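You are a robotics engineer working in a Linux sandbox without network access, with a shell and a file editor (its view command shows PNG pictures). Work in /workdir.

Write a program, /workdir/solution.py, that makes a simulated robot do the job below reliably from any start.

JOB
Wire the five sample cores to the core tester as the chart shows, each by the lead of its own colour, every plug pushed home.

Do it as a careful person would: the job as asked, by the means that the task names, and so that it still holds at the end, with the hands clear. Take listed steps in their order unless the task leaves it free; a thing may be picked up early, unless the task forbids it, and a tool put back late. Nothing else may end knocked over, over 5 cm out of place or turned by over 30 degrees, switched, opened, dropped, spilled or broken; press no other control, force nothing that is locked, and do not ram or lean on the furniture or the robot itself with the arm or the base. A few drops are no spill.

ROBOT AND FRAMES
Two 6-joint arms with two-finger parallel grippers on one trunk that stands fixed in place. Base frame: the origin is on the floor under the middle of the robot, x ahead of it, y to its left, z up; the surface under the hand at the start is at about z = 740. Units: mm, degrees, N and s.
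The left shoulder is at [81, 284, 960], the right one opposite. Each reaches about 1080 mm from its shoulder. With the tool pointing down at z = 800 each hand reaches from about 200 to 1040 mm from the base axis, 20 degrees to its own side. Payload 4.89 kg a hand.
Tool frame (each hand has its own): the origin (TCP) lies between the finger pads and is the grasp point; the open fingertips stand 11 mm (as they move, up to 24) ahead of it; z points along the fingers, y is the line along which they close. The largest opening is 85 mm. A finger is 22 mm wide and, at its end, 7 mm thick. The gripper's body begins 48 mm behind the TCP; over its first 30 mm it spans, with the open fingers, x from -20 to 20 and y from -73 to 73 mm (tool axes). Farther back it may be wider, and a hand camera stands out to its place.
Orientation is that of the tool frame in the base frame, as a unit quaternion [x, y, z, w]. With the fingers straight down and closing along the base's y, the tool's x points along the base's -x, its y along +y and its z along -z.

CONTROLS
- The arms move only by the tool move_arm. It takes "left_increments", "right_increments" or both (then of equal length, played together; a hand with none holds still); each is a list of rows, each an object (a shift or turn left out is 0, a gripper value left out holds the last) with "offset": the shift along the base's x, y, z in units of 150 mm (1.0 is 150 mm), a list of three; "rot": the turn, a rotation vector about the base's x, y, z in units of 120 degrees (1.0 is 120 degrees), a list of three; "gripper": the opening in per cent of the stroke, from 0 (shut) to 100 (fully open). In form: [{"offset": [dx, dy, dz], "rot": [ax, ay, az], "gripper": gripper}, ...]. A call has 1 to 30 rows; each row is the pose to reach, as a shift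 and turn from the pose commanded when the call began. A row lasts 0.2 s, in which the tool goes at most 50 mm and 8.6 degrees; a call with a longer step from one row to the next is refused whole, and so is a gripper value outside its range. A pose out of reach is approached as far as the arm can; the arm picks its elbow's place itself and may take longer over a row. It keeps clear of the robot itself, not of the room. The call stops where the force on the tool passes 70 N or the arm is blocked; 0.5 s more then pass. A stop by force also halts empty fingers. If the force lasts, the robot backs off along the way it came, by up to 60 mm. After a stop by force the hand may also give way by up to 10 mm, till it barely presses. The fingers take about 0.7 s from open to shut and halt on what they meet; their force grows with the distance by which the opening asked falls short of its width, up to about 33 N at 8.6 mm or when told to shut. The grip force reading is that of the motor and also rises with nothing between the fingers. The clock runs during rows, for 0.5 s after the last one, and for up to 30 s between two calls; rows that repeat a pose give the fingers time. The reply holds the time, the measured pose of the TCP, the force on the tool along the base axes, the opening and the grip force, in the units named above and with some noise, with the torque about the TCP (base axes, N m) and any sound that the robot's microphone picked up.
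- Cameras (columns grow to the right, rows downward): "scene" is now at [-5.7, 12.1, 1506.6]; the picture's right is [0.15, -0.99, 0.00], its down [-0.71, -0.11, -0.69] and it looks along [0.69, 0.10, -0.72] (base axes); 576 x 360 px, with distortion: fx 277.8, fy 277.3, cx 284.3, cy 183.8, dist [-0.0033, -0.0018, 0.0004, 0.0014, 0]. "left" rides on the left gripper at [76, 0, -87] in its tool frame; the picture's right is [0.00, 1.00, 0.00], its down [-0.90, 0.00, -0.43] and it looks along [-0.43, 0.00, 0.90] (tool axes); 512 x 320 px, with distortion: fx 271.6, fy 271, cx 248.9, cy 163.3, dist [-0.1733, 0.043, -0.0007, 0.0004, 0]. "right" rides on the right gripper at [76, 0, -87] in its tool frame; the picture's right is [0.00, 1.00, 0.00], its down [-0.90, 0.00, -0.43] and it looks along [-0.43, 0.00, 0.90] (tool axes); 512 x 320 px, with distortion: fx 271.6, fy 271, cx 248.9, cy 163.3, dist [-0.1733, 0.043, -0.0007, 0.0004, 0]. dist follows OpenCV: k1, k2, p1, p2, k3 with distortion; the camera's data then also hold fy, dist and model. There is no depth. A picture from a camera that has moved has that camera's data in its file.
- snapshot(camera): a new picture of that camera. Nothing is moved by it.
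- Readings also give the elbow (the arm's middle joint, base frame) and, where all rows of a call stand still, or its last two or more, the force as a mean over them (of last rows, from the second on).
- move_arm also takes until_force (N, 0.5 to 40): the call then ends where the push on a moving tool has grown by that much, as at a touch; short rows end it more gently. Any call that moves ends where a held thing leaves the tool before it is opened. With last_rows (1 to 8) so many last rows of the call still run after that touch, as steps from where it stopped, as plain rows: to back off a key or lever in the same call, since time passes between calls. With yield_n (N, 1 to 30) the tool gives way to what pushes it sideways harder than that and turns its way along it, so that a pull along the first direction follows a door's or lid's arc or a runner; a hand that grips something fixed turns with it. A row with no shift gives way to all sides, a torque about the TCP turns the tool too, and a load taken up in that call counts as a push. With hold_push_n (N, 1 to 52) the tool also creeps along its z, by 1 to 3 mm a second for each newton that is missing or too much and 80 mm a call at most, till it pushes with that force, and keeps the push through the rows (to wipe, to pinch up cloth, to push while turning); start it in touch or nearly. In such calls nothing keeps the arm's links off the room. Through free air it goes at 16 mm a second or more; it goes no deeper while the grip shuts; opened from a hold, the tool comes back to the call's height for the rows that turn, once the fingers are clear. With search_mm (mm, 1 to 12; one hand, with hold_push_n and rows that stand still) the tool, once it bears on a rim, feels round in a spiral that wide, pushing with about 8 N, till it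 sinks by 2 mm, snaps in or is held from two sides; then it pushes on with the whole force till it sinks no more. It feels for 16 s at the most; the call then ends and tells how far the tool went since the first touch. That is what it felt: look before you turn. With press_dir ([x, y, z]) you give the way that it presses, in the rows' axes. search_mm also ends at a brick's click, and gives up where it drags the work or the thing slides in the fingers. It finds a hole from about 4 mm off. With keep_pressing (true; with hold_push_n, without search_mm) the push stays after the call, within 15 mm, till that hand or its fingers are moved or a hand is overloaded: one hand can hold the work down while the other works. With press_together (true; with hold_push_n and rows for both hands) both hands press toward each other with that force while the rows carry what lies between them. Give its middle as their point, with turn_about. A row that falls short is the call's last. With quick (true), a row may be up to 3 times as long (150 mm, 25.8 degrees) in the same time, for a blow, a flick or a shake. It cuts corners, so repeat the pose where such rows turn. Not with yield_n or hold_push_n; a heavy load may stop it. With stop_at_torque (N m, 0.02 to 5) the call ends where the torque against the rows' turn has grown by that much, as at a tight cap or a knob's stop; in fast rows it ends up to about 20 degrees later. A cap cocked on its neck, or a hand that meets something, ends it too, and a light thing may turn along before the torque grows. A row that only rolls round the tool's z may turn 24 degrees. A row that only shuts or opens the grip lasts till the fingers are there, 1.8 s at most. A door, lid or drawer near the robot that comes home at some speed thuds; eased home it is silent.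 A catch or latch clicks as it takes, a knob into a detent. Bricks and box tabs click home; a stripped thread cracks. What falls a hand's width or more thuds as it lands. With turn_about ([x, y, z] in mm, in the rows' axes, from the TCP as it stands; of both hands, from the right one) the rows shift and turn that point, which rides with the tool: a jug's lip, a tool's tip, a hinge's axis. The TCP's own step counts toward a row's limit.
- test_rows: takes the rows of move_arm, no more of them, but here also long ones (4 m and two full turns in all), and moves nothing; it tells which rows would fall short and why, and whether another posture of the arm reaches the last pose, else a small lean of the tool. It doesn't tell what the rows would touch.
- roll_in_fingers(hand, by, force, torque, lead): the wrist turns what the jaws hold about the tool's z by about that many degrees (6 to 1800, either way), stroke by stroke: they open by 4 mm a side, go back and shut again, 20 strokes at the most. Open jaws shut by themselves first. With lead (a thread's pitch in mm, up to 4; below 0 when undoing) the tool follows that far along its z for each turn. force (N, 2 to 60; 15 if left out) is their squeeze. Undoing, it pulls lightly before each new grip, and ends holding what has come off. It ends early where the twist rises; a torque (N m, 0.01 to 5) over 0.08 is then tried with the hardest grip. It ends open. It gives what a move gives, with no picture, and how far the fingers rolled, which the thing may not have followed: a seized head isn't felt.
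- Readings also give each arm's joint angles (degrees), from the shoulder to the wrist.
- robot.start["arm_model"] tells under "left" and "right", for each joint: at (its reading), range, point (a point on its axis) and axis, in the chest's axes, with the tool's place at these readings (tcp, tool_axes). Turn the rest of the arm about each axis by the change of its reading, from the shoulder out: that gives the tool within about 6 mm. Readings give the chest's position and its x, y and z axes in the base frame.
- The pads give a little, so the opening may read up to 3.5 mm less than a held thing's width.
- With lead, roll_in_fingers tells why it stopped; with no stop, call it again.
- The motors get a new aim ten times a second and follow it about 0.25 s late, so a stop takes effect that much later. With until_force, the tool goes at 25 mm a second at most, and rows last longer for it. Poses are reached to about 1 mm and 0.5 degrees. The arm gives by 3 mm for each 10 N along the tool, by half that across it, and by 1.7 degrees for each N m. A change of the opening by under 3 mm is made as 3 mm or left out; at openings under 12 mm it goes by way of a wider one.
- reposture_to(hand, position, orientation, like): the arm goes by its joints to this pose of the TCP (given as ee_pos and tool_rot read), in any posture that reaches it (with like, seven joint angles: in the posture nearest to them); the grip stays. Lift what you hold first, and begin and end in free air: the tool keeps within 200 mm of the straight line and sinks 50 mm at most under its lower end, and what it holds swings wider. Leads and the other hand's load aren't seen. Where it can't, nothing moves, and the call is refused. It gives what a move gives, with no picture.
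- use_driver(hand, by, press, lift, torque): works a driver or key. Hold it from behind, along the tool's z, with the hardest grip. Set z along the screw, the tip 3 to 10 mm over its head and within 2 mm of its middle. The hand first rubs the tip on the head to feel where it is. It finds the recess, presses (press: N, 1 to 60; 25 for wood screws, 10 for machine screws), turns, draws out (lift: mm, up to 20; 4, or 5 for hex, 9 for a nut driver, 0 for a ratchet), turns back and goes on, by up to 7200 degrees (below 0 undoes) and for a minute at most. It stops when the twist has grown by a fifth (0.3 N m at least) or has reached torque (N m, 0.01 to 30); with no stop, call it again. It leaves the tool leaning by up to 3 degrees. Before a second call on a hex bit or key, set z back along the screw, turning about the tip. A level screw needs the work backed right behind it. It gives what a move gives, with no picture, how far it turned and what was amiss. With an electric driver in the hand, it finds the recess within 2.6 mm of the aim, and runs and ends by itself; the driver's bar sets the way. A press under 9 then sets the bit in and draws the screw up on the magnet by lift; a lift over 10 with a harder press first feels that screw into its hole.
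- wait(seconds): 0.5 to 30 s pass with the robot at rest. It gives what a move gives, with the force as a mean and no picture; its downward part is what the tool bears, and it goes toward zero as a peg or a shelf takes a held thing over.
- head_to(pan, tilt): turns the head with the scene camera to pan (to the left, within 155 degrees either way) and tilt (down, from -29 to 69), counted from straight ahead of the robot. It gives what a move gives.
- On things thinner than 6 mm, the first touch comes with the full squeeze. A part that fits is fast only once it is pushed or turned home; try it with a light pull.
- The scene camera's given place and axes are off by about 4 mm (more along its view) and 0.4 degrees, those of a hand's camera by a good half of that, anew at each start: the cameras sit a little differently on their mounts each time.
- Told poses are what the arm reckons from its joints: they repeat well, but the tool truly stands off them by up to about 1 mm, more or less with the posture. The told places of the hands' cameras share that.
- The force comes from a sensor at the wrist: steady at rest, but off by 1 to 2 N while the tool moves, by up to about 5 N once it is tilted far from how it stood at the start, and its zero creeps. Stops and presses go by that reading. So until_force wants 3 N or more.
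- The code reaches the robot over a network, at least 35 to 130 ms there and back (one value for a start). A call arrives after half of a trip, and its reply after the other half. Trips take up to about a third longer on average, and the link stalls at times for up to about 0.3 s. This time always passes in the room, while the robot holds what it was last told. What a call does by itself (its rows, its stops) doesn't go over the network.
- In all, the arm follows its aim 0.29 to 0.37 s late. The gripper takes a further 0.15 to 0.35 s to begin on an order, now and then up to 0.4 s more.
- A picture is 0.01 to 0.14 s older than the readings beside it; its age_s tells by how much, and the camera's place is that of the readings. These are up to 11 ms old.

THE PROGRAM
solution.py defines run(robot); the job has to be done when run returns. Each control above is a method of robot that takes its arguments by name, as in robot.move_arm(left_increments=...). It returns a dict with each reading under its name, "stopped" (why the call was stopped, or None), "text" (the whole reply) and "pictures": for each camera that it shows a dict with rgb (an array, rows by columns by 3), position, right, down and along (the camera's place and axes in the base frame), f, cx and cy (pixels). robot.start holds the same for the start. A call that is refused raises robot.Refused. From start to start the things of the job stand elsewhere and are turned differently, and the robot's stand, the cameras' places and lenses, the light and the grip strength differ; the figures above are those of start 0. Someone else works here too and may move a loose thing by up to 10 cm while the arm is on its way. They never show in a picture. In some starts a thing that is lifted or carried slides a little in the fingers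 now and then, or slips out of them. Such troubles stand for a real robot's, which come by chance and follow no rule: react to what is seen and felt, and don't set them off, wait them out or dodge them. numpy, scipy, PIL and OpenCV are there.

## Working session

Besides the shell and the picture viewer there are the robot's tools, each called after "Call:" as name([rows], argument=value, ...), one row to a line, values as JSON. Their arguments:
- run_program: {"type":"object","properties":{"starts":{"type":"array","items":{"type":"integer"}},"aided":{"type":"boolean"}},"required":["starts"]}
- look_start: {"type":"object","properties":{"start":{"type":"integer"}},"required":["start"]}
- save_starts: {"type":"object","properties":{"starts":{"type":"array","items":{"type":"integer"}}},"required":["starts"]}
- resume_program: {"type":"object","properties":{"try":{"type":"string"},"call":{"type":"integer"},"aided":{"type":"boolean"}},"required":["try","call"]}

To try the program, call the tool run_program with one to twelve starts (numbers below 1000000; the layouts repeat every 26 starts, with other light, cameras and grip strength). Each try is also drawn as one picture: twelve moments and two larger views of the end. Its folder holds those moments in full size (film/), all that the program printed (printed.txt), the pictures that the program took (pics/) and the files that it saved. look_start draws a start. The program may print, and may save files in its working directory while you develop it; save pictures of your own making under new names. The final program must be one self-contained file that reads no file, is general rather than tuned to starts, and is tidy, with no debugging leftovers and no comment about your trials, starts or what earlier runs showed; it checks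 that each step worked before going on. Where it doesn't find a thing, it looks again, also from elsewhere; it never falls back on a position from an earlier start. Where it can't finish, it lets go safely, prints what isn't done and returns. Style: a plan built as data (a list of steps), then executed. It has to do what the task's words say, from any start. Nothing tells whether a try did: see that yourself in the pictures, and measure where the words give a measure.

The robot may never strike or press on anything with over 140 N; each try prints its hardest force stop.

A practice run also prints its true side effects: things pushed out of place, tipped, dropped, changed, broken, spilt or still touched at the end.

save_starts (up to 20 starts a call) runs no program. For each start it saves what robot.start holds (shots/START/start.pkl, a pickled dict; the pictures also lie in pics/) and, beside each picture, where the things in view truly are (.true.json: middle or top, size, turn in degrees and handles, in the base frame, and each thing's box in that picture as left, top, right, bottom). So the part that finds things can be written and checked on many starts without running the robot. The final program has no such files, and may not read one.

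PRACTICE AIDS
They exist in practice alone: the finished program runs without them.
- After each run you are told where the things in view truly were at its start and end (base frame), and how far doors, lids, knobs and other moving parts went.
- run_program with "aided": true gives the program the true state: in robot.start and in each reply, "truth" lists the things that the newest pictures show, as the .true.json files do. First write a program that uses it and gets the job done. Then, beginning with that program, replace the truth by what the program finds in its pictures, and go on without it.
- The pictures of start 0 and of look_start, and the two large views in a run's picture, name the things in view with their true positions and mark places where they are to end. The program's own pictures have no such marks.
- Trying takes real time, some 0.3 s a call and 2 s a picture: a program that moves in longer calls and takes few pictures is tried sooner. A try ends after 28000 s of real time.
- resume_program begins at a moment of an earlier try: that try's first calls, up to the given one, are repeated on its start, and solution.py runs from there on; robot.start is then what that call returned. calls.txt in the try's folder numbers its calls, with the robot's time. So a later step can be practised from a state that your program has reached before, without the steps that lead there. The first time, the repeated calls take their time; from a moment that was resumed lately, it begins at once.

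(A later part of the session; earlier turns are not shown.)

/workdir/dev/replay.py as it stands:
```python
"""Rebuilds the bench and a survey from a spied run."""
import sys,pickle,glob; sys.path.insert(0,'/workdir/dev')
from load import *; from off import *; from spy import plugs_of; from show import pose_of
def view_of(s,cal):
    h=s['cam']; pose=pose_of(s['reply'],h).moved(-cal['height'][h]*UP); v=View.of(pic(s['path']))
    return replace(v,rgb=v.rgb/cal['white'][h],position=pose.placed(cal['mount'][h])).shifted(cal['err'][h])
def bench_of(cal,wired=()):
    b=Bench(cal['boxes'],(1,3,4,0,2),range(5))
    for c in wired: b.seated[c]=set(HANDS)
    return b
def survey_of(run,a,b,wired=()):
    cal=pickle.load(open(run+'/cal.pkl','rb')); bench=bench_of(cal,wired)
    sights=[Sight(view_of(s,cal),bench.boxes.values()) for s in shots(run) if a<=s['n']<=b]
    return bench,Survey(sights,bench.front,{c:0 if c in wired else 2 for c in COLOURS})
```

Call:
save_starts(starts=[2020,2021,2022,2023,2024,2025,2026,2027,2028,2029,2030,2031,2032,2033,2034,2035,2036,2037,2038,2039])

```text
shots/2020: start.pkl, pics/000_scene.true.json, pics/000_right.true.json, pics/000_left.true.json
shots/2021: start.pkl, pics/000_scene.true.json, pics/000_right.true.json, pics/000_left.true.json
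shots/2022: start.pkl, pics/000_scene.true.json, pics/000_right.true.json, pics/000_left.true.json
shots/2023: start.pkl, pics/000_scene.true.json, pics/000_right.true.json, pics/000_left.true.json
shots/2024: start.pkl, pics/000_scene.true.json, pics/000_right.true.json, pics/000_left.true.json
shots/2025: start.pkl, pics/000_scene.true.json, pics/000_right.true.json, pics/000_left.true.json
shots/2026: start.pkl, pics/000_scene.true.json, pics/000_right.true.json, pics/000_left.true.json
shots/2027: start.pkl, pics/000_scene.true.json, pics/000_right.true.json, pics/000_left.true.json
shots/2028: start.pkl, pics/000_scene.true.json, pics/000_right.true.json, pics/000_left.true.json
shots/2029: start.pkl, pics/000_scene.true.json, pics/000_right.true.json, pics/000_left.true.json
shots/2030: start.pkl, pics/000_scene.true.json, pics/000_right.true.json, pics/000_left.true.json
shots/2031: start.pkl, pics/000_scene.true.json, pics/000_right.true.json, pics/000_left.true.json
shots/2032: start.pkl, pics/000_scene.true.json, pics/000_right.true.json, pics/000_left.true.json
shots/2033: start.pkl, pics/000_scene.true.json, pics/000_right.true.json, pics/000_left.true.json
shots/2034: start.pkl, pics/000_scene.true.json, pics/000_right.true.json, pics/000_left.true.json
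shots/2035: start.pkl, pics/000_scene.true.json, pics/000_right.true.json, pics/000_left.true.json
shots/2036: start.pkl, pics/000_scene.true.json, pics/000_right.true.json, pics/000_left.true.json
shots/2037: start.pkl, pics/000_scene.true.json, pics/000_right.true.json, pics/000_left.true.json
shots/2038: start.pkl, pics/000_scene.true.json, pics/000_right.true.json, pics/000_left.true.json
shots/2039: start.pkl, pics/000_scene.true.json, pics/000_right.true.json, pics/000_left.true.json
```

Call:
save_starts(starts=[2040,2041,2042,2043,2044,2045,2046,2047,2048,2049,2050,2051,2052,2053,2054,2055,2056,2057,2058,2059])

```text
shots/2040: start.pkl, pics/000_scene.true.json, pics/000_right.true.json, pics/000_left.true.json
shots/2041: start.pkl, pics/000_scene.true.json, pics/000_right.true.json, pics/000_left.true.json
shots/2042: start.pkl, pics/000_scene.true.json, pics/000_right.true.json, pics/000_left.true.json
shots/2043: start.pkl, pics/000_scene.true.json, pics/000_right.true.json, pics/000_left.true.json
shots/2044: start.pkl, pics/000_scene.true.json, pics/000_right.true.json, pics/000_left.true.json
shots/2045: start.pkl, pics/000_scene.true.json, pics/000_right.true.json, pics/000_left.true.json
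shots/2046: start.pkl, pics/000_scene.true.json, pics/000_right.true.json, pics/000_left.true.json
shots/2047: start.pkl, pics/000_scene.true.json, pics/000_right.true.json, pics/000_left.true.json
shots/2048: start.pkl, pics/000_scene.true.json, pics/000_right.true.json, pics/000_left.true.json
shots/2049: start.pkl, pics/000_scene.true.json, pics/000_right.true.json, pics/000_left.true.json
shots/2050: start.pkl, pics/000_scene.true.json, pics/000_right.true.json, pics/000_left.true.json
shots/2051: start.pkl, pics/000_scene.true.json, pics/000_right.true.json, pics/000_left.true.json
shots/2052: start.pkl, pics/000_scene.true.json, pics/000_right.true.json, pics/000_left.true.json
shots/2053: start.pkl, pics/000_scene.true.json, pics/000_right.true.json, pics/000_left.true.json
shots/2054: start.pkl, pics/000_scene.true.json, pics/000_right.true.json, pics/000_left.true.json
shots/2055: start.pkl, pics/000_scene.true.json, pics/000_right.true.json, pics/000_left.true.json
shots/2056: start.pkl, pics/000_scene.true.json, pics/000_right.true.json, pics/000_left.true.json
shots/2057: start.pkl, pics/000_scene.true.json, pics/000_right.true.json, pics/000_left.true.json
shots/2058: start.pkl, pics/000_scene.true.json, pics/000_right.true.json, pics/000_left.true.json
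shots/2059: start.pkl, pics/000_scene.true.json, pics/000_right.true.json, pics/000_left.true.json
```

Call:
save_starts(starts=[2060,2061,2062,2063,2064,2065,2066,2067,2068,2069,2070,2071,2072,2073,2074,2075,2076,2077,2078,2079])

```text
shots/2060: start.pkl, pics/000_scene.true.json, pics/000_right.true.json, pics/000_left.true.json
shots/2061: start.pkl, pics/000_scene.true.json, pics/000_right.true.json, pics/000_left.true.json
shots/2062: start.pkl, pics/000_scene.true.json, pics/000_right.true.json, pics/000_left.true.json
shots/2063: start.pkl, pics/000_scene.true.json, pics/000_right.true.json, pics/000_left.true.json
shots/2064: start.pkl, pics/000_scene.true.json, pics/000_right.true.json, pics/000_left.true.json
shots/2065: start.pkl, pics/000_scene.true.json, pics/000_right.true.json, pics/000_left.true.json
shots/2066: start.pkl, pics/000_scene.true.json, pics/000_right.true.json, pics/000_left.true.json
shots/2067: start.pkl, pics/000_scene.true.json, pics/000_right.true.json, pics/000_left.true.json
shots/2068: start.pkl, pics/000_scene.true.json, pics/000_right.true.json, pics/000_left.true.json
shots/2069: start.pkl, pics/000_scene.true.json, pics/000_right.true.json, pics/000_left.true.json
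shots/2070: start.pkl, pics/000_scene.true.json, pics/000_right.true.json, pics/000_left.true.json
shots/2071: start.pkl, pics/000_scene.true.json, pics/000_right.true.json, pics/000_left.true.json
shots/2072: start.pkl, pics/000_scene.true.json, pics/000_right.true.json, pics/000_left.true.json
shots/2073: start.pkl, pics/000_scene.true.json, pics/000_right.true.json, pics/000_left.true.json
shots/2074: start.pkl, pics/000_scene.true.json, pics/000_right.true.json, pics/000_left.true.json
shots/2075: start.pkl, pics/000_scene.true.json, pics/000_right.true.json, pics/000_left.true.json
shots/2076: start.pkl, pics/000_scene.true.json, pics/000_right.true.json, pics/000_left.true.json
shots/2077: start.pkl, pics/000_scene.true.json, pics/000_right.true.json, pics/000_left.true.json
shots/2078: start.pkl, pics/000_scene.true.json, pics/000_right.true.json, pics/000_left.true.json
shots/2079: start.pkl, pics/000_scene.true.json, pics/000_right.true.json, pics/000_left.true.json
```

```bash
cd /workdir; cp -r dev/parts tmp/parts_021; cat > tmp/expo.py <<'E'
import glob,cv2,numpy as np
R=[]
for d in glob.glob('shots/2???'):
    st=int(d.split('/')[-1])
    for cam in('left','right','scene'):
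        im=cv2.imread(f'{d}/pics/000_{cam}.png')
        part=im[:170] if cam!='scene' else im
        g=part.mean(2); sel=part[(g>np.percentile(g,65))&(g<=np.percentile(g,85))].mean(0)
        tips=cv2.cvtColor(im,cv2.COLOR_BGR2GRAY).astype(np.float32)
        noise=np.median(np.abs(tips-cv2.GaussianBlur(tips,(0,0),1.5))[:170])
        R.append((cam,st,np.percentile(g,75),np.log(sel[2]/sel[0]),noise))
for cam in('left','right','scene'):
    for k,name in((2,'bright'),(3,'cast'),(4,'noise')):
        L=sorted((round(float(r[k]),2),r[1]) for r in R if r[0]==cam); print(cam,name,L[:3],L[len(L)//2][0],L[-4:])
E
python tmp/expo.py
```

```text
left bright [(117.33, 2015), (125.33, 2045), (139.67, 2046)] 164.0 [(209.67, 2028), (211.0, 2068), (215.67, 2001), (228.33, 2073)]
left cast [(0.0, 2073), (0.01, 2053), (0.03, 2034)] 0.17 [(0.29, 2041), (0.32, 2024), (0.33, 2055), (0.34, 2067)]
left noise [(0.57, 2015), (0.57, 2055), (0.57, 2076)] 0.92 [(1.71, 2068), (1.72, 2050), (1.72, 2061), (1.73, 2004)]
right bright [(119.33, 2071), (125.67, 2009), (129.33, 2044)] 164.33 [(192.67, 2046), (197.33, 2020), (199.33, 2067), (199.67, 2073)]
right cast [(0.01, 2053), (0.02, 2018), (0.04, 2007)] 0.18 [(0.31, 2062), (0.32, 2043), (0.32, 2078), (0.33, 2024)]
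right noise [(0.52, 2045), (0.52, 2057), (0.54, 2042)] 0.87 [(1.52, 2051), (1.52, 2059), (1.55, 2053), (1.68, 2006)]
scene bright [(122.67, 2019), (123.33, 2007), (124.67, 2038)] 148.67 [(175.33, 2008), (177.0, 2023), (182.67, 2018), (190.67, 2036)]
scene cast [(-0.02, 2018), (0.02, 2031), (0.02, 2034)] 0.15 [(0.27, 2040), (0.27, 2045), (0.28, 2056), (0.29, 2057)]
scene noise [(1.33, 2016), (1.36, 2006), (1.46, 2025)] 2.45 [(3.49, 2073), (3.68, 2033), (3.73, 2003), (3.94, 2014)]
```

```bash
cd /workdir; ls; cat solution.py; cat dev/faults.json; wc -l dev/parts/*
```

```text
dev
pics
runs
shots
solution.py
start0
tmp
import sys; sys.path.insert(0,'/workdir/dev')
from trial import run
{}
  566 dev/parts/1_vision.py
  145 dev/parts/3_motion.py
  281 dev/parts/4_plan.py
  513 dev/parts/5_job.py
 1505 total
```

```bash
cd /workdir; cat dev/trial.py; cat dev/summ.py; cat dev/load.py; ls runs
```

```text
"""Practice wrapper: runs the built program through the spy and tags each call with the step that made it."""
import sys,pickle,traceback,time; sys.path.insert(0,'/workdir/dev')
import load as L, numpy as np, shutil
from spy import Spy
def run(robot):
    spy=Spy(robot); shutil.copy('/workdir/dev/built.py','built.py'); T=open('trace.txt','w'); spy.stack=[]; spy.extra=[]
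    import json; from dataclasses import replace
    F=json.load(open('/workdir/dev/faults.json')); key='%.0f'%robot.start['left_ee_pos'][0]; print('key',key,file=T); todo=list(F.get(key,[]))
    if F.get('invert'):
        f0=L.Survey.lies_on; L.Survey.lies_on=lambda self,a,b: f0(self,b,a)
    def inject(job,name):
        if not todo or todo[0][0]!=name or len(job.held)<todo[0][3]: return
        _,kind,hand,_=todo.pop(0); hands=[h for h in job.held if hand in(h,'any')]
        print('   FAULT',name,kind,hands,file=T,flush=True)
        if kind=='drop':
            job.rig.set_opening(hands,24); job.rig.set_opening(hands,0)
        elif kind!='skip':
            for h in hands: g=job.held[h]; job.held[h]=replace(g,middle=g.middle+np.array(kind,float))
    def wrapm(cls,name):
        f=getattr(cls,name)
        def g(self,*a,**k):
            spy.stack.append(name); spy.job=self
            if len(spy.stack)==1: print('#%d t=%.0f'%(spy.n,spy.last['time_s']),name,*[{h:(p.colour,p.middle[:2].round(),round(L.yaw_of(p.axis))) for h,p in x.items()} if isinstance(x,dict) else (x.middle[:2].round() if isinstance(x,L.Plug) else '' if isinstance(x,L.Survey) else x) for x in a],file=T,flush=True)
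            try:
                out=f(self,*a,**k)
                if len(spy.stack)==1: inject(self,name)
                return out
            except L.Setback as e:
                if len(spy.stack)==1: print('   SETBACK',e,file=T,flush=True)
                raise
            finally:
                spy.stack.pop()
                if name=='read_chart' and self.bench: pickle.dump(dict(boxes=self.bench.boxes,sockets=self.bench.sockets,err=self.rig.camera_error,white=self.rig.white,mount=self.rig.mount,height=self.rig.height_error),open('cal.pkl','wb'))
                if name=='measure_grips': print('    grips',{h:(g.middle.round(1).tolist(),round(g.pitch)) for h,g in self.held.items()},file=T,flush=True)
                if name=='inspect': print('    doubts',self.doubts,file=T,flush=True)
                if name=='survey_bench' and self.survey: print('   ',{c:[(p.middle[:2].round().astype(int).tolist(),round(p.score,2)) for p in P] for c,P in self.survey.plugs.items() if P},file=T,flush=True)
        g.__name__=name; setattr(cls,name,g)
    for name,f in list(vars(L.Job).items()):
        if callable(f) and not name.startswith('_') and name not in('has_plug','middle_of','before_socket','depth','check_held','viewpoint','above','resting_place','note_grip','sight','convey','failure','tug','holding','aside','stretched'): wrapm(L.Job,name)
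    try: L.run(spy)
    finally: spy.save()
"""summ.py RUN...: setbacks, in-hand changes and odd probes"""
import sys,pickle; sys.path.insert(0,'/workdir/dev')
from load import *; from show import inhand,pose_of; from spy import plugs_of
for run in sys.argv[1:]:
    L=pickle.load(open(run+'/spy.pkl','rb')); T=open(run+'/trace.txt').read().splitlines()
    last=[e for e in L if e['name']!='snapshot'][-1]
    print('==',run,'t=%.0f'%last['reply']['time_s'],'calls',len(L),'drags',sum('drag_to' in l for l in T),'|',open(run+'/printed.txt').read().splitlines()[-1])
    for i,l in enumerate(T):
        if 'SETBACK' in l and 'has moved' not in l: print('  ',[x for x in T[:i] if x.startswith('#')][-1][:40],l.strip()[:110])
        if 'doubts' in l and '[]' not in l: print('  ',l[:200])
    prev={}
    for e in L:
        if e['name']=='snapshot': continue
        r=e['reply']
        if r['stopped'] and not e['tag'].endswith(('close_on','put_down')): print('   stop',e['n'],e['tag'],r['stopped'][:70])
        for h in HANDS:
            if h not in e['held']: prev.pop(h,None); continue
            if not 11<r[h+'_width']<14.3 and 'let_go' not in e['tag']: print('   width',e['n'],e['tag'],h,r[h+'_width'])
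            q=inhand(e,h)
            if q is None: continue
            p=q[2]; t=[t for t in plugs_of(r['truth']) if t[0]==e['held'][h][0] and np.linalg.norm(t[1]-p.position)<60][0]
            cur=np.r_[p.local(t[1]),t[3]-p.pitch]
            if h in prev and (np.abs(cur-prev[h])>[2.2,2.2,2.2,4]).any(): print('   slide',e['n'],e['tag'],h,t[0],(cur-prev[h]))
            prev[h]=cur
            if e['tag']=='line_up' and (np.abs(q[0]-[0,0,1])>[3,2,2]).any() or e['tag']=='line_up' and abs(t[3]-90)>3: print('   lineup',e['n'],h,t[0],q[0],t[3])
import glob
SRC=''.join(open(f).read() for f in sorted(glob.glob('/workdir/dev/parts/*.py')))
exec(compile(SRC,'/workdir/dev/built.py','exec'))
open('/workdir/dev/built.py','w').write(SRC)
np.set_printoptions(precision=1,suppress=True,linewidth=200)
002_start1
004_start0
005_start0
006_start0
006_start1
006_start10
006_start11
006_start2
006_start3
006_start4
006_start5
006_start6
006_start7
006_start8
006_start9
007_start0
007_start21
008_start0
008_start21
009_start21
010_start12
010_start13
011_start2
011_start21
012_start12
012_start3
012_start5
012_start7
013_start12
013_start7
014_start11
014_start12
014_start18
014_start5
015_start27
015_start30
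016_start0
016_start10
016_start13
016_start8
017_start1
017_start16
017_start3
017_start6
017_start8
017_start9
018_start111
018_start144
018_start171
018_start199
018_start227
018_start254
018_start281
018_start308
018_start335
018_start362
018_start54
018_start82
019_start13
019_start16
019_start199
019_start2
019_start21
019_start24
020_start11
020_start20
020_start23
021_start1042
021_start1043
021_start1044
021_start1048
021_start1049
021_start1050
021_start1051
021_start1052
021_start1057
021_start1059
021_start1060
021_start1064
```

```bash
cd /workdir; cat dev/parts/1_vision.py
```

```text
"""Wire the five sample cores to the core tester, each by the lead of its own colour."""
from collections import Counter, namedtuple
from dataclasses import dataclass, replace
from itertools import combinations, permutations

import cv2
import numpy as np
from scipy.optimize import least_squares, linear_sum_assignment
from scipy.sparse import coo_matrix
from scipy.sparse.csgraph import dijkstra
from scipy.spatial.distance import cdist
from scipy.spatial.transform import Rotation

# The colours of cores and leads, as logarithms against a light ground: lightness, red over green, blue over green.
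TINTS = {"brown": (-0.8, 0.35, -0.15), "black": (-1.2, 0.0, 0.08), "grey": (-0.38, -0.03, 0.07),
         "blue": (-0.65, -0.4, 0.7), "green": (-0.7, -0.78, -0.44)}
COLOURS = list(TINTS)
HANDS = ("left", "right")
SIDE, OTHER = {"left": 1, "right": -1}, {"left": "right", "right": "left"}
POLARITY = {"left": -1, "right": 1}  # the sample's discs are darker than their panel, the tester's lighter
UP = np.array([0.0, 0.0, 1.0])

# Sizes in mm. Places along a plug count from its middle toward the pin.
TABLE = 740.0
SOCKET_HEIGHT, SOCKET_PITCH, DISC_RADIUS = 45.0, 42.0, 11.0
BOX_HALF_WIDTH, BOX_DEPTH, BOX_HEIGHT = 112.0, 110.0, 112.0
CHART_HEIGHT, CHART_PITCH, CHART_LEAN = 109.0, 38.5, 32.0  # of its middle line; between its lines; in degrees
PLUG_RADIUS, CABLE_RADIUS = 6.5, 2.0
PIN_TIP, BODY_FRONT, BODY_REAR, BOOT_END = 25.0, 10.0, -17.0, -27.0
LEAD_LENGTH = 516.0  # between the middles of its plugs
HOME = 11.3  # from a socket to the middle of a plug that is pushed home
LYING = TABLE + PLUG_RADIUS
CRUISE, OPEN, GRIP_OPENING = 900.0, 85.0, 22.0


# ---------------------------------------------------------------- geometry

def unit(v):
    return v / np.linalg.norm(v, axis=-1, keepdims=True)


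def heading(yaw):
    a = np.radians(yaw)
    return np.stack([np.cos(a), np.sin(a), 0 * a], -1)


def yaw_of(v):
    return float(np.degrees(np.arctan2(v[1], v[0])))


def wrap(angle):
    return (angle + 180) % 360 - 180


def ramp(x, low, high):
    return np.clip((x - low) / (high - low), 0, 1)


def grid(*axes):
    return np.stack(np.meshgrid(*axes, indexing="ij"), -1).reshape(-1, len(axes))


def span(half, step):
    n = round(half / step)
    return np.arange(-n, n + 1) * float(step)


def fingertip(width):
    """How far the fingertips stand ahead of the TCP at an opening."""
    return np.sqrt(57.15 ** 2 - (width / 2 - 5.7) ** 2) - 33.25


# ---------------------------------------------------------------- pictures

@dataclass
class View:
    """A picture with its camera; the columns of axes are right, down and along."""
    rgb: np.ndarray
    position: np.ndarray
    axes: np.ndarray
    matrix: np.ndarray
    dist: np.ndarray

    @staticmethod
    def of(pic):
        matrix = np.array([[pic["f"], 0, pic["cx"]], [0, pic.get("fy", pic["f"]), pic["cy"]], [0, 0, 1.0]])
        axes = np.stack([pic["right"], pic["down"], pic["along"]], 1).astype(float)
        return View(np.asarray(pic["rgb"], np.float32), np.asarray(pic["position"], float), axes, matrix,
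                    np.asarray(pic.get("dist", np.zeros(5)), float))

    def shifted(self, error):
        """The view with the camera moved (mm) and turned (degrees) in its own axes."""
        turn = Rotation.from_rotvec(np.radians(error[3:6])).as_matrix()
        return replace(self, position=self.position + self.axes @ error[:3], axes=self.axes @ turn)

    def project(self, points):
        local = (points - self.position) @ self.axes
        depth = np.maximum(local[..., 2], 1.0)
        x, y = np.clip(local[..., 0] / depth, -2, 2), np.clip(local[..., 1] / depth, -2, 2)
        k1, k2, p1, p2, k3 = self.dist
        r = x * x + y * y
        gain = 1 + r * (k1 + r * (k2 + r * k3))
        bent = np.stack([x * gain + 2 * p1 * x * y + p2 * (r + 2 * x * x),
                         y * gain + p1 * (r + 2 * y * y) + 2 * p2 * x * y], -1)
        return bent * self.matrix.diagonal()[:2] + self.matrix[:2, 2]

    def rays(self, pixels):
        flat = np.asarray(pixels, float).reshape(-1, 1, 2)
        xy = cv2.undistortPointsIter(flat, self.matrix, self.dist, None, None, (3, 20, 1e-8))[:, 0]
        return (np.c_[xy, np.ones(len(xy))] @ self.axes.T).reshape(np.shape(pixels)[:-1] + (3,))

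    def on_plane(self, pixels, point, normal):
        rays = self.rays(pixels)
        return self.position + rays * (((point - self.position) @ normal) / (rays @ normal))[..., None]

    def holds(self, pixels, margin=2):
        size = np.array(self.rgb.shape[1::-1])
        return ((pixels > margin) & (pixels < size - 1 - margin)).all(-1)


def sample(image, pixels):
    """Bilinear samples of an image at an array of (column, row) places."""
    flat = np.asarray(pixels, np.float32).reshape(-1, 2)
    block = np.pad(flat, ((0, -len(flat) % 1024), (0, 0))).reshape(-1, 1024, 2)
    values = cv2.remap(image, block, None, cv2.INTER_LINEAR, borderMode=cv2.BORDER_REPLICATE)
    return values.reshape((-1,) + image.shape[2:])[:len(flat)].reshape(np.shape(pixels)[:-1] + image.shape[2:])


def rising_edge(profiles, offsets):
    """Where each profile rises most steeply, and by how much."""
    rise = profiles[..., 4:] - profiles[..., :-4]
    peak = rise.max(-1)
    weight = np.maximum(rise - 0.6 * np.abs(peak[..., None]), 0) + 1e-6
    return (weight * offsets[2:-2]).sum(-1) / weight.sum(-1), peak


# ---------------------------------------------------------------- sockets and camera mounts

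@dataclass
class Box:
    """A box by the middle of its row of sockets and the heading in which plugs go in."""
    middle: np.ndarray
    yaw: float

    @property
    def inward(self):
        return heading(self.yaw)

    @property
    def leftward(self):
        return heading(self.yaw + 90)

    def socket(self, index):
        return self.middle + np.multiply.outer((2 - np.asarray(index)) * SOCKET_PITCH, self.leftward)

    def rings(self, radii, count):
        """Points round the sockets, by socket, direction and radius."""
        a = np.linspace(0, 2 * np.pi, count, endpoint=False)[:, None]
        outward = np.cos(a) * self.leftward + np.sin(a) * UP
        return self.socket(np.arange(5))[:, None, None] + outward[None, :, None] * radii[..., None]


def front_of(boxes):
    """The middle of the boxes' faces."""
    return np.mean([box.middle for box in boxes.values()], axis=0)


def spot_box(view, polarity):
    """The best row of five discs that are lighter (+1) or darker (-1) than their panel, and its score of 5."""
    xs, ys = view.position[0] + np.arange(110, 400, 2.0), view.position[1] + span(340, 2)
    places = grid(xs, ys, [TABLE + SOCKET_HEIGHT]).reshape(len(xs), len(ys), 1, 3)
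    a = np.radians(np.arange(15, 360, 30))
    ring = np.stack([0 * a, np.cos(a), np.sin(a)], -1)
    red = np.log(view.rgb[..., 0] + 12)
    outer = view.project(places + 14.5 * ring)
    contrast = polarity * (sample(red, view.project(places + 7 * ring)) - sample(red, outer))
    weakest = np.sort(contrast, -1)[..., :4].mean(-1)
    discs = (ramp(weakest, 0, 0.5 if polarity > 0 else 0.25) * view.holds(outer).all(-1)).astype(np.float32)
    best = (None, 0.0)
    for yaw in span(24, 2):
        dx, dy, _ = heading(yaw + 90) * SOCKET_PITCH / 2
        row = sum(cv2.warpAffine(discs, np.array([[1, 0, k * dy], [0, 1, k * dx]]), discs.shape[::-1])
                  for k in range(-2, 3))
        row = cv2.GaussianBlur(row, (0, 0), 1)
        at = np.unravel_index(row.argmax(), row.shape)
        if row[at] > best[1]:
            best = (Box(places[at][0], yaw), float(row[at]))
    return best


def disc_rims(view, box, polarity, reach):
    """Pixels on the rims of the socket discs, and the socket that each belongs to."""
    radii = DISC_RADIUS + span(reach, 0.25)
    pixels = view.project(box.rings(radii, 24))
    red = sample(view.rgb[..., 0].copy(), pixels)
    radius, _ = rising_edge(-polarity * red, radii)
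    clear = (polarity * np.log((red[..., 0] + 12) / (red[..., -1] + 12)) > 0.08) & view.holds(pixels).all(-1)
    return view.project(box.rings(radius[..., None], 24))[:, :, 0][clear], np.nonzero(clear)[0]


def pad_edges(camera, width):
    """Points on the finger pads' edges (tool frame), their pixels, and picture normals toward the lighter side."""
    inner, tip = width / 2, fingertip(width) - 0.9
    lines = [((11, inner + 2, tip), (11, inner + 6, tip), 6, (0, 0, 1)),
             ((-11, inner + 0.4, tip - 8), (-11, inner + 0.4, tip - 33), 8, (0, -1, 0)),
             ((11, inner + 7.1, tip - 16), (11, inner + 7.1, tip - 34), 7, (0, -1, 0)),
             ((11, inner + 1.9, tip - 4), (11, inner + 1.9, tip - 34), 9, (0, 1, 0))]
    rows = np.array([np.array([point, unit(np.subtract(end, start)), lighter]) * [1, side, 1]
                     for side in (-1, 1) for start, end, count, lighter in lines
                     for point in np.linspace(start, end, count)])
    points = rows[:, 0]
    pixels = camera.project(points)
    along = unit(camera.project(points + 0.1 * rows[:, 1]) - pixels)
    lighter = camera.project(points + 0.1 * rows[:, 2]) - pixels
    return points, pixels, unit(lighter - along * (lighter * along).sum(1, keepdims=True))


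def measure_pads(pad_views, error, reach):
    """The pad edges as they appear in (view in the tool frame, opening) pairs."""
    models = [(view, view.rgb.mean(2), *pad_edges(view.shifted(error), width)) for view, width in pad_views]
    shifts = grid(span(reach, 1), span(reach, 1))[:, None]
    match = sum(np.clip(np.log((sample(grey, pixels + shifts + 1.2 * normals) + 12)
                               / (sample(grey, pixels + shifts - 1.2 * normals) + 12)), -0.2, 0.4).sum(1)
                for _, grey, _, pixels, normals in models)
    offsets, found = span(3, 0.25), []
    for view, grey, points, pixels, normals in models:
        pixels = pixels + shifts[match.argmax()]
        at, rise = rising_edge(sample(grey, pixels[:, None] + offsets[:, None] * normals[:, None]), offsets)
        found.append((view, points[rise > 4], (pixels + at[:, None] * normals)[rise > 4], normals[rise > 4]))
    return found


def calibrate(pad_views, box_views, box, polarity):
    """Fit a hand camera's mounting error and a box's place to the pad edges and the disc rims together.

    Returns the error, the box and the share of the rim points that agree.
    """
    def misfit(state):
        error, model = state[:6], Box(state[6:9], state[9])
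        parts = [error[:3] / 2.5, error[3:] / 0.3, (state[10:] - DISC_RADIUS) / 0.3,
                 [(state[8] - TABLE - SOCKET_HEIGHT) / 3]]
        parts += [((view.shifted(error).project(points) - pixels) * normals).sum(1)
                  for view, points, pixels, normals in pads]
        for view, pixels, index in rims:
            hits = view.shifted(error).on_plane(pixels, model.middle, model.inward)
            parts.append(np.linalg.norm(hits - model.socket(index), axis=1) - state[10:][index])
        return np.concatenate(parts)

    state = np.r_[np.zeros(6), box.middle, box.yaw, [DISC_RADIUS] * 5]
    for pad_reach, rim_reach, count in ((16, 0, 0), (1, 6, 1), (0, 5, None), (0, 2.5, None), (0, 2, None)):
        pads = measure_pads(pad_views, state[:6], pad_reach)
        rims = [(view, *disc_rims(view.shifted(state[:6]), Box(state[6:9], state[9]), polarity, rim_reach))
                for view in box_views[:count]]
        rims = [rim for rim in rims if len(rim[2])]
        state = least_squares(misfit, state, loss="soft_l1", f_scale=0.4, max_nfev=25).x
    points = sum(len(index) for _, _, index in rims)
    agreeing = (np.abs(misfit(state)[-points:]) < 0.6).sum() if points else 0
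    return state[:6], Box(state[6:9], state[9]), agreeing / (120 * len(box_views))


# ---------------------------------------------------------------- the cores and the chart

def tint(rgb, ground):
    d = np.log(rgb + 8) - np.log(ground + 8)
    return d.mean(-1), d[..., 0] - d[..., 1], d[..., 2] - d[..., 1]


def sort_colours(marks, grounds):
    """For each colour, which of five marks has it; and whether every mark looks more like its colour than another."""
    seen, known = np.stack(tint(marks, grounds), -1), np.array([TINTS[colour] for colour in COLOURS])
    cost = cdist(known, seen * np.linalg.norm(known) / np.linalg.norm(seen), "sqeuclidean")
    order = linear_sum_assignment(cost)[1]
    return tuple(order.tolist()), (cost.argmin(0)[order] == np.arange(5)).all()


def core_sockets(view, box):
    """For each colour, its socket on the sample block, counted from the left."""
    rings = np.median(sample(view.rgb, view.project(box.rings(np.array([7.0, 14.5]), 24))), axis=1)
    return sort_colours(rings[:, 0], rings[:, 1])[0]


def chart_channels(view, front):
    """For each colour, its row on the chart behind the boxes, counted from the top; None if it is unclear.

    A row is a coloured disc with a line that leads straight to the channel of the row's number.
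    """
    on_line, on_disc = [-90, -70, -50, 50, 70, 90], [113, 129]
    row, along, beside = grid(2 - np.arange(5), on_line + on_disc, [-9, 0, 9]).T
    middles = front * [1, 1, 0] + grid(np.arange(140, 380, 2), span(260, 6), [TABLE + CHART_HEIGHT])
    lean, best = np.radians(CHART_LEAN), (-1.0,)
    for yaw in span(20, 2):
        upward = np.cos(lean) * UP + np.sin(lean) * heading(yaw)
        spots = np.outer(row * CHART_PITCH + beside, upward) + np.outer(along, heading(yaw + 90))
        pixels = view.project(middles[:, None] + spots).reshape(len(middles), 5, -1, 3, 2)
        shades = sample(view.rgb, pixels)
        lines, discs = np.split(np.log(shades.mean(-1) + 12), [len(on_line)], axis=2)
        contrast = np.concatenate([lines[..., ::2].min(-1) - lines[..., 1], lines[:, :, -1:, 0] - discs.max(-1)], -1)
        contrast *= view.holds(pixels).all(-1)
        scores = (ramp(contrast, 0, 0.12) + 0.3 * ramp(contrast, 0, 1)).sum((1, 2))
        if scores.max() > best[0]:
            best = (scores.max(), contrast[scores.argmax()], shades[scores.argmax()])
    _, contrast, shades = best
    paper = np.median(shades[:, :len(on_line), 0], axis=1)
    order, clear = sort_colours(np.median(shades[:, len(on_line):], axis=(1, 2)), paper)
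    uncovered = (contrast > 0.05).mean(1).min() > 0.8 and np.ptp(tint(paper, paper.mean(0))[1:], axis=1).max() < 0.25
    return order if clear and uncovered else None


# ---------------------------------------------------------------- plugs on the bench

@dataclass
class Plug:
    colour: str
    middle: np.ndarray
    axis: np.ndarray
    score: float = 0.0

    def at(self, along):
        return self.middle + np.multiply.outer(along, self.axis)

    @property
    def leftward(self):
        return np.cross(UP, self.axis)


def distance(plug, other):
    return np.linalg.norm(plug.middle - other.middle)


def bench_mask(view, boxes):
    """The pixels that look at the bench: above the fingers in the picture, and not at a box."""
    height, width = view.rgb.shape[:2]
    mask = np.ones((height, width), np.uint8)
    mask[int(0.585 * height):] = 0
    for box in boxes:
        steps = grid(np.linspace(0, BOX_DEPTH, 8), np.linspace(-1, 1, 16) * BOX_HALF_WIDTH, [0, 40, 80, BOX_HEIGHT])
        corners = box.middle - SOCKET_HEIGHT * UP + steps @ np.array([box.inward, box.leftward, UP])
        pixels = view.project(corners).reshape(8, 16, 4, 2)
        ahead = (((corners - view.position) @ view.axes[:, 2]) > 20).reshape(8, 16, 4)
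        for i, j in grid(range(7), range(15)):
            cell = pixels[i:i + 2, j:j + 2][ahead[i:i + 2, j:j + 2]]
            if len(cell) > 2:
                cv2.fillConvexPoly(mask, cv2.convexHull(np.round(cell).astype(np.int32)), 0)
    return mask > 0


def colour_maps(view, mask, scale):
    """For each lead colour, how much each pixel of a white-balanced view looks like it; scale is in pixels per mm."""
    rgb = cv2.GaussianBlur(view.rgb, (0, 0), max(0.6, 0.5 * scale))
    window = np.ones((int(18 * scale) * 2 + 1,) * 2, np.uint8)
    ground = cv2.erode(np.where(mask, cv2.dilate(rgb.mean(2) * mask, window), np.float32(255)), window)
    light, red, blue = tint(rgb, ground[..., None])
    on_bench = cv2.blur(((red - blue > 0.12) & mask).astype(np.float32), window.shape) < 0.55
    maps = {"green": ramp(-(red + blue) / 2, 0.15, 0.4), "blue": ramp(blue - red / 2, 0.25, 0.6),
            "brown": ramp(red - blue / 2, 0.12, 0.3) * ramp(-light, 0.05, 0.25) * on_bench}
    neutral = 1 - np.max(list(maps.values()), axis=0)
    fringe = cv2.dilate(np.maximum(maps["blue"], maps["green"]), np.ones((3, 3), np.uint8))
    shadow = np.maximum(np.log((np.median(ground[mask]) + 8) / (ground + 8)), 0) if mask.any() else 0
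    maps["black"] = ramp(0.35 * shadow - light, 0.55, 0.85) * neutral * on_bench
    maps["grey"] = ramp(blue - red, 0.04, 0.11) * ramp(blue - red, 0.4, 0.25) * ramp(-light, 0.8, 0.6) * (1 - fringe)
    return {colour: (image * mask).astype(np.float32) for colour, image in maps.items()}


def plug_pattern():
    """Rows of (along, across, cap, weight); cap is toward the side of a rim that a slanting view shows ahead."""
    def rim(place, radius, sign):
        return [(place, radius * np.sin(a), sign * radius * np.cos(a)) for a in np.radians([-50, -25, 0, 25, 50])]

    def sides(places, radius):
        return [(s, side * radius, 0) for s in places for side in (-1, 1)]

    body = np.linspace(BODY_REAR + 1.5, BODY_FRONT - 1.5, 10)
    front_in = [(s - 1.3, t * 0.8, c) for s, t, c in rim(BODY_FRONT, PLUG_RADIUS, 1)]
    front_out = [(s + 1.3, t, c) for s, t, c in rim(BODY_FRONT, PLUG_RADIUS, 1) if abs(t) > 1]
    groups = [(sides(body, 5.2) + sides(body, 2), 0.5), (sides(body, 8) + sides(body, 9.5), -0.5),
              (front_in, 0.2), (front_out + sides([15, 18], 4.5), -0.2),
              (sides([-21, -24], 1.8) + sides([-28, -32, -36], 0.6), 0.3),
              (sides([-23, -26, -30], 6) + sides([-34], 5), -0.3)]
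    return np.array([(*point, weight / len(points)) for points, weight in groups for point in points])


PLUG_PATTERN = plug_pattern()


def pattern_pixels(view, middles, axes, pattern):
    """Where pattern rows (along, across, cap) fall in the picture, for each pose of a plug."""
    sight = middles - view.position
    across = unit(np.cross(axes, sight))
    cap = np.cross(axes, across) * np.sign((axes * sight).sum(1, keepdims=True))
    return view.project(middles[:, None] + pattern[:, :3] @ np.stack([axes, across, cap], 1))


def fit_lying_plug(view, image, colour, place):
    """The pose of a plug lying near a place that best matches a colour map."""
    state = np.array([place[0], place[1], 0.0])
    for steps in (grid(span(10, 2.5), span(10, 2.5), np.arange(0, 360, 12)),
                  grid(span(3, 1), span(3, 1), span(9, 3)), grid(span(1.2, 0.3), span(1.2, 0.3), span(3, 1))):
        poses = state + steps
        middles = np.c_[poses[:, :2], np.full(len(poses), LYING)]
        scores = sample(image, pattern_pixels(view, middles, heading(poses[:, 2]), PLUG_PATTERN)) @ PLUG_PATTERN[:, 3]
        state = poses[scores.argmax()]
    weights = np.maximum(scores - scores.max() + 0.02, 0)
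    x, y, yaw = weights @ poses / weights.sum()
    return Plug(colour, np.array([x, y, LYING]), heading(yaw), float(scores.max()))


class Sight:
    """A picture of the bench, sorted by lead colour."""

    def __init__(self, view, boxes):
        centre = view.on_plane(view.matrix[:2, 2] * [1, 0.7], LYING * UP, UP)
        self.view, self.scale = view, view.matrix[0, 0] / np.linalg.norm(centre - view.position)
        self.mask = bench_mask(view, boxes)
        self.maps = colour_maps(view, self.mask, self.scale)

    def shows(self, points):
        pixels = self.view.project(points)
        return self.view.holds(pixels) & (sample(self.mask.astype(np.float32), pixels) > 0.9)

    def likeness(self, colour, points):
        return sample(self.maps[colour], self.view.project(points))

    def plugs(self, colour):
        """The plugs of a colour that lie on the bench, best first."""
        fine, coarse = (cv2.GaussianBlur(self.maps[colour], (0, 0), size * self.scale) for size in (4, 12))
        bulk, found = fine - coarse, []
        for _ in range(8):
            _, peak, _, pixel = cv2.minMaxLoc(bulk)
            if peak < 0.28:
                break
            cv2.circle(bulk, pixel, int(18 * self.scale), 0, -1)
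            plug = fit_lying_plug(self.view, self.maps[colour], colour, self.view.on_plane(pixel, LYING * UP, UP))
            if plug.score > 0.55 and self.shows(plug.at([BODY_FRONT + 5, BOOT_END])).all():
                found.append(plug)
        return distinct(found)


def distinct(plugs):
    """The plugs, best first, without those that lie where a better one does."""
    kept = []
    for plug in sorted(plugs, key=lambda p: -p.score):
        if all(distance(plug, other) > (25 if other.colour == plug.colour else 11) for other in kept):
            kept.append(plug)
    return kept


def likeliest(plugs, count):
    """The best choice of so many plugs, or fewer, that one lead can join."""
    choices = [list(chosen) for size in range(count + 1) for chosen in combinations(plugs, size)
               if size < 2 or distance(*chosen) < LEAD_LENGTH + 15]
    return max(choices, key=lambda chosen: sum(plug.score for plug in chosen))


class Survey:
    """What lies on the bench, as maps seen from above and as plugs and cables."""
    CELL = 2.0

    def __init__(self, sights, front, loose_ends):
        """loose_ends tells for each colour how many plugs to look for."""
        self.corner = front * [1, 1, 0] + [-330, -620, TABLE + CABLE_RADIUS]
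        self.cells = self.corner + self.CELL * grid(np.arange(200), np.arange(620), [0]).reshape(200, 620, 3)
        nearness = np.array([s.shows(self.cells) / np.linalg.norm(self.cells - s.view.position, axis=-1)
                             for s in sights])
        self.maps = {colour: np.take_along_axis(np.array([s.likeness(colour, self.cells) for s in sights]),
                                                nearness.argmax(0)[None], 0)[0] * nearness.any(0)
                     for colour in COLOURS}
        plugs = distinct([plug for colour in COLOURS if loose_ends[colour] for s in sights for plug in s.plugs(colour)])
        plugs = [plug for plug in plugs if plug.score > 0.62 and abs(plug.middle[1] - front[1]) < 600]
        self.plugs = {colour: likeliest([plug for plug in plugs if plug.colour == colour], loose_ends[colour])
                      for colour in COLOURS}
        self.cables = {colour: self.trace(*pair) for colour, pair in self.plugs.items() if len(pair) == 2}

    def index(self, points):
        steps = np.round((points - self.corner)[..., :2] / self.CELL).astype(int)
        return tuple(np.moveaxis(np.clip(steps, 0, np.array(self.cells.shape[:2]) - 1), -1, 0))

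    def trace(self, first, second):
        """The points of the cable from one plug to the other: the way that keeps best to their colour."""
        toll = (1 + 15 * (1 - self.maps[first.colour]) ** 2).ravel()
        ids = np.arange(toll.size).reshape(self.cells.shape[:2])
        links = [(ids[1:], ids[:-1], 1), (ids[:, 1:], ids[:, :-1], 1),
                 (ids[1:, 1:], ids[:-1, :-1], 1.41), (ids[1:, :-1], ids[:-1, 1:], 1.41)]
        a, b, length = np.hstack([[a.ravel(), b.ravel(), np.full(a.size, length)] for a, b, length in links])
        a, b = a.astype(int), b.astype(int)
        start, end = (ids[self.index(plug.at(BOOT_END))] for plug in (first, second))
        graph = coo_matrix((length * (toll[a] + toll[b]), (a, b)), (toll.size, toll.size))
        before = dijkstra(graph, directed=False, indices=start, return_predecessors=True)[1]
        way = [end]
        while way[-1] != start:
            way.append(before[way[-1]])
        return self.cells.reshape(-1, 3)[way[::-1]]

    def lies_on(self, upper, lower):
        """How sure it is, from 0 to 1, that one cable crosses over another, hiding a piece of it."""
        if upper not in self.cables or lower not in self.cables:
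            return 0.0
        near = cdist(self.cables[upper], self.cables[lower]) < 3
        if not near.any():
            return 0.0
        on_upper, on_lower = self.index(self.cables[upper][near.any(1)]), self.index(self.cables[lower][near.any(0)])
        lead = self.maps[upper] - self.maps[lower]
        return float(ramp(lead[on_lower].max() + lead[on_upper].min(), -0.3, 0.3))


# ---------------------------------------------------------------- plugs in the fingers and in the sockets

def held_outline():
    """Pairs of pattern rows, one on either side of an edge that a plug shows between the fingers."""
    def rim(place, radius, sign, offsets, weight):
        caps = [(t, sign * np.sqrt(radius ** 2 - t ** 2)) for t in np.r_[offsets, np.negative(offsets)]]
        return [[(place + 1.25 * k * c / radius, t + 0.6 * k * t / radius, c, weight) for k in (-1, 1)]
                for t, c in caps]

    flanks = [[(place, side * (radius + 0.6 * k), 0, 0.6) for k in (-1, 1)] for side in (-1, 1)
              for place, radius in ((-23, 3.7), (-25, 3.3), (BOOT_END, 2.9), (-30.5, CABLE_RADIUS))]
    return np.array(rim(BODY_FRONT - 0.4, PLUG_RADIUS, 1, [1, 2.4, 3, 3.6, 4.2, 4.8], 1)
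                    + rim(BODY_REAR, PLUG_RADIUS, -1, [4.8, 5.2, 5.6], 0.6)
                    + rim(BODY_REAR + 0.5, PLUG_RADIUS, 1, [1, 2.5, 4], 1.2)
                    + rim(BOOT_END + 1.5, 2.8, -1, [2.3], 0.5) + rim(PIN_TIP - 2, 1.9, 1, [0.3, 1.2], 1) + flanks)


HELD_OUTLINE = held_outline()


def level_axis(pitch):
    """The direction, in the tool frame, that lies level at a pitch of the tool."""
    a = np.radians(pitch)
    return np.stack([-np.cos(a), 0 * a, np.sin(a)], -1)


def fit_held_plug(views, middle, pitch):
    """The middle of a held plug in the tool frame and the pitch at which it lies level, starting from a guess.

    Only edges that stay the same in all views count. A tilted plug sits higher in the fingers.
    """
    slides, tilts = grid(span(15, 0.3), np.arange(-36.0, 22)).T
    sight = unit((middle - views[0].position) * [1, 0, 1])
    middles = middle + np.outer(slides, level_axis(pitch)) - np.outer(0.2 * np.abs(tilts), sight)
    edges = []
    for view in views:
        pixels = pattern_pixels(view, middles, level_axis(pitch - tilts), HELD_OUTLINE.reshape(-1, 4))
        shades = sample(np.log(cv2.GaussianBlur(view.rgb, (0, 0), 0.6) + 80), pixels).reshape(len(middles), -1, 2, 3)
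        edges.append(ramp(np.abs(shades[:, :, 1] - shades[:, :, 0]).max(-1), 0, 0.25))
    scores = (np.average(np.min(edges, axis=0), axis=1, weights=HELD_OUTLINE[:, 0, 3])
              - 0.003 * np.abs(slides) - np.interp(np.abs(tilts), [0, 10, 36], [0, 0.06, 0.08]))
    best = scores.argmax()
    weights = np.maximum(scores - scores[best] + 0.02, 0) * (np.abs(tilts - tilts[best]) < 5)
    slide, tilt = (np.average(values, weights=weights) for values in (slides, tilts))
    if abs(slide) < 2 and abs(tilt) < 2:
        return middle, pitch
    return np.average(middles, axis=0, weights=weights), pitch - tilt


def standing_out(view, plug):
    """How far a plug stands back from where it should be, going by its flanks; None if no plug shows there."""
    places = np.arange(-33.5, -8)
    radii = np.interp(places, [BOOT_END - 0.1, BOOT_END, BODY_REAR - 0.1, BODY_REAR], [CABLE_RADIUS, 2.8, 4.7, PLUG_RADIUS])
    pattern = np.array([(place, side * (radius + step), 0)
                        for place, radius in zip(places, radii) for side in (-1, 1) for step in (-0.7, 0.7)])
    shifts = grid(np.arange(-2, 14, 0.5), span(1.2, 0.3))
    middles = plug.at(-shifts[:, 0]) + np.outer(shifts[:, 1], plug.leftward)
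    pixels = pattern_pixels(view, middles, np.tile(plug.axis, (len(middles), 1)), pattern)
    shades = sample(view.rgb, pixels).reshape(len(middles), -1, 2, 3)
    contrast = np.stack(tint(shades[:, :, 0], shades[:, :, 1]), -1).mean(1) * [0.1, 1, 1]
    scores = contrast @ unit(np.multiply(TINTS[plug.colour], [0.1, 1, 1]))
    return float(shifts[scores.argmax(), 0]) if scores.max() > 0.02 else None
```

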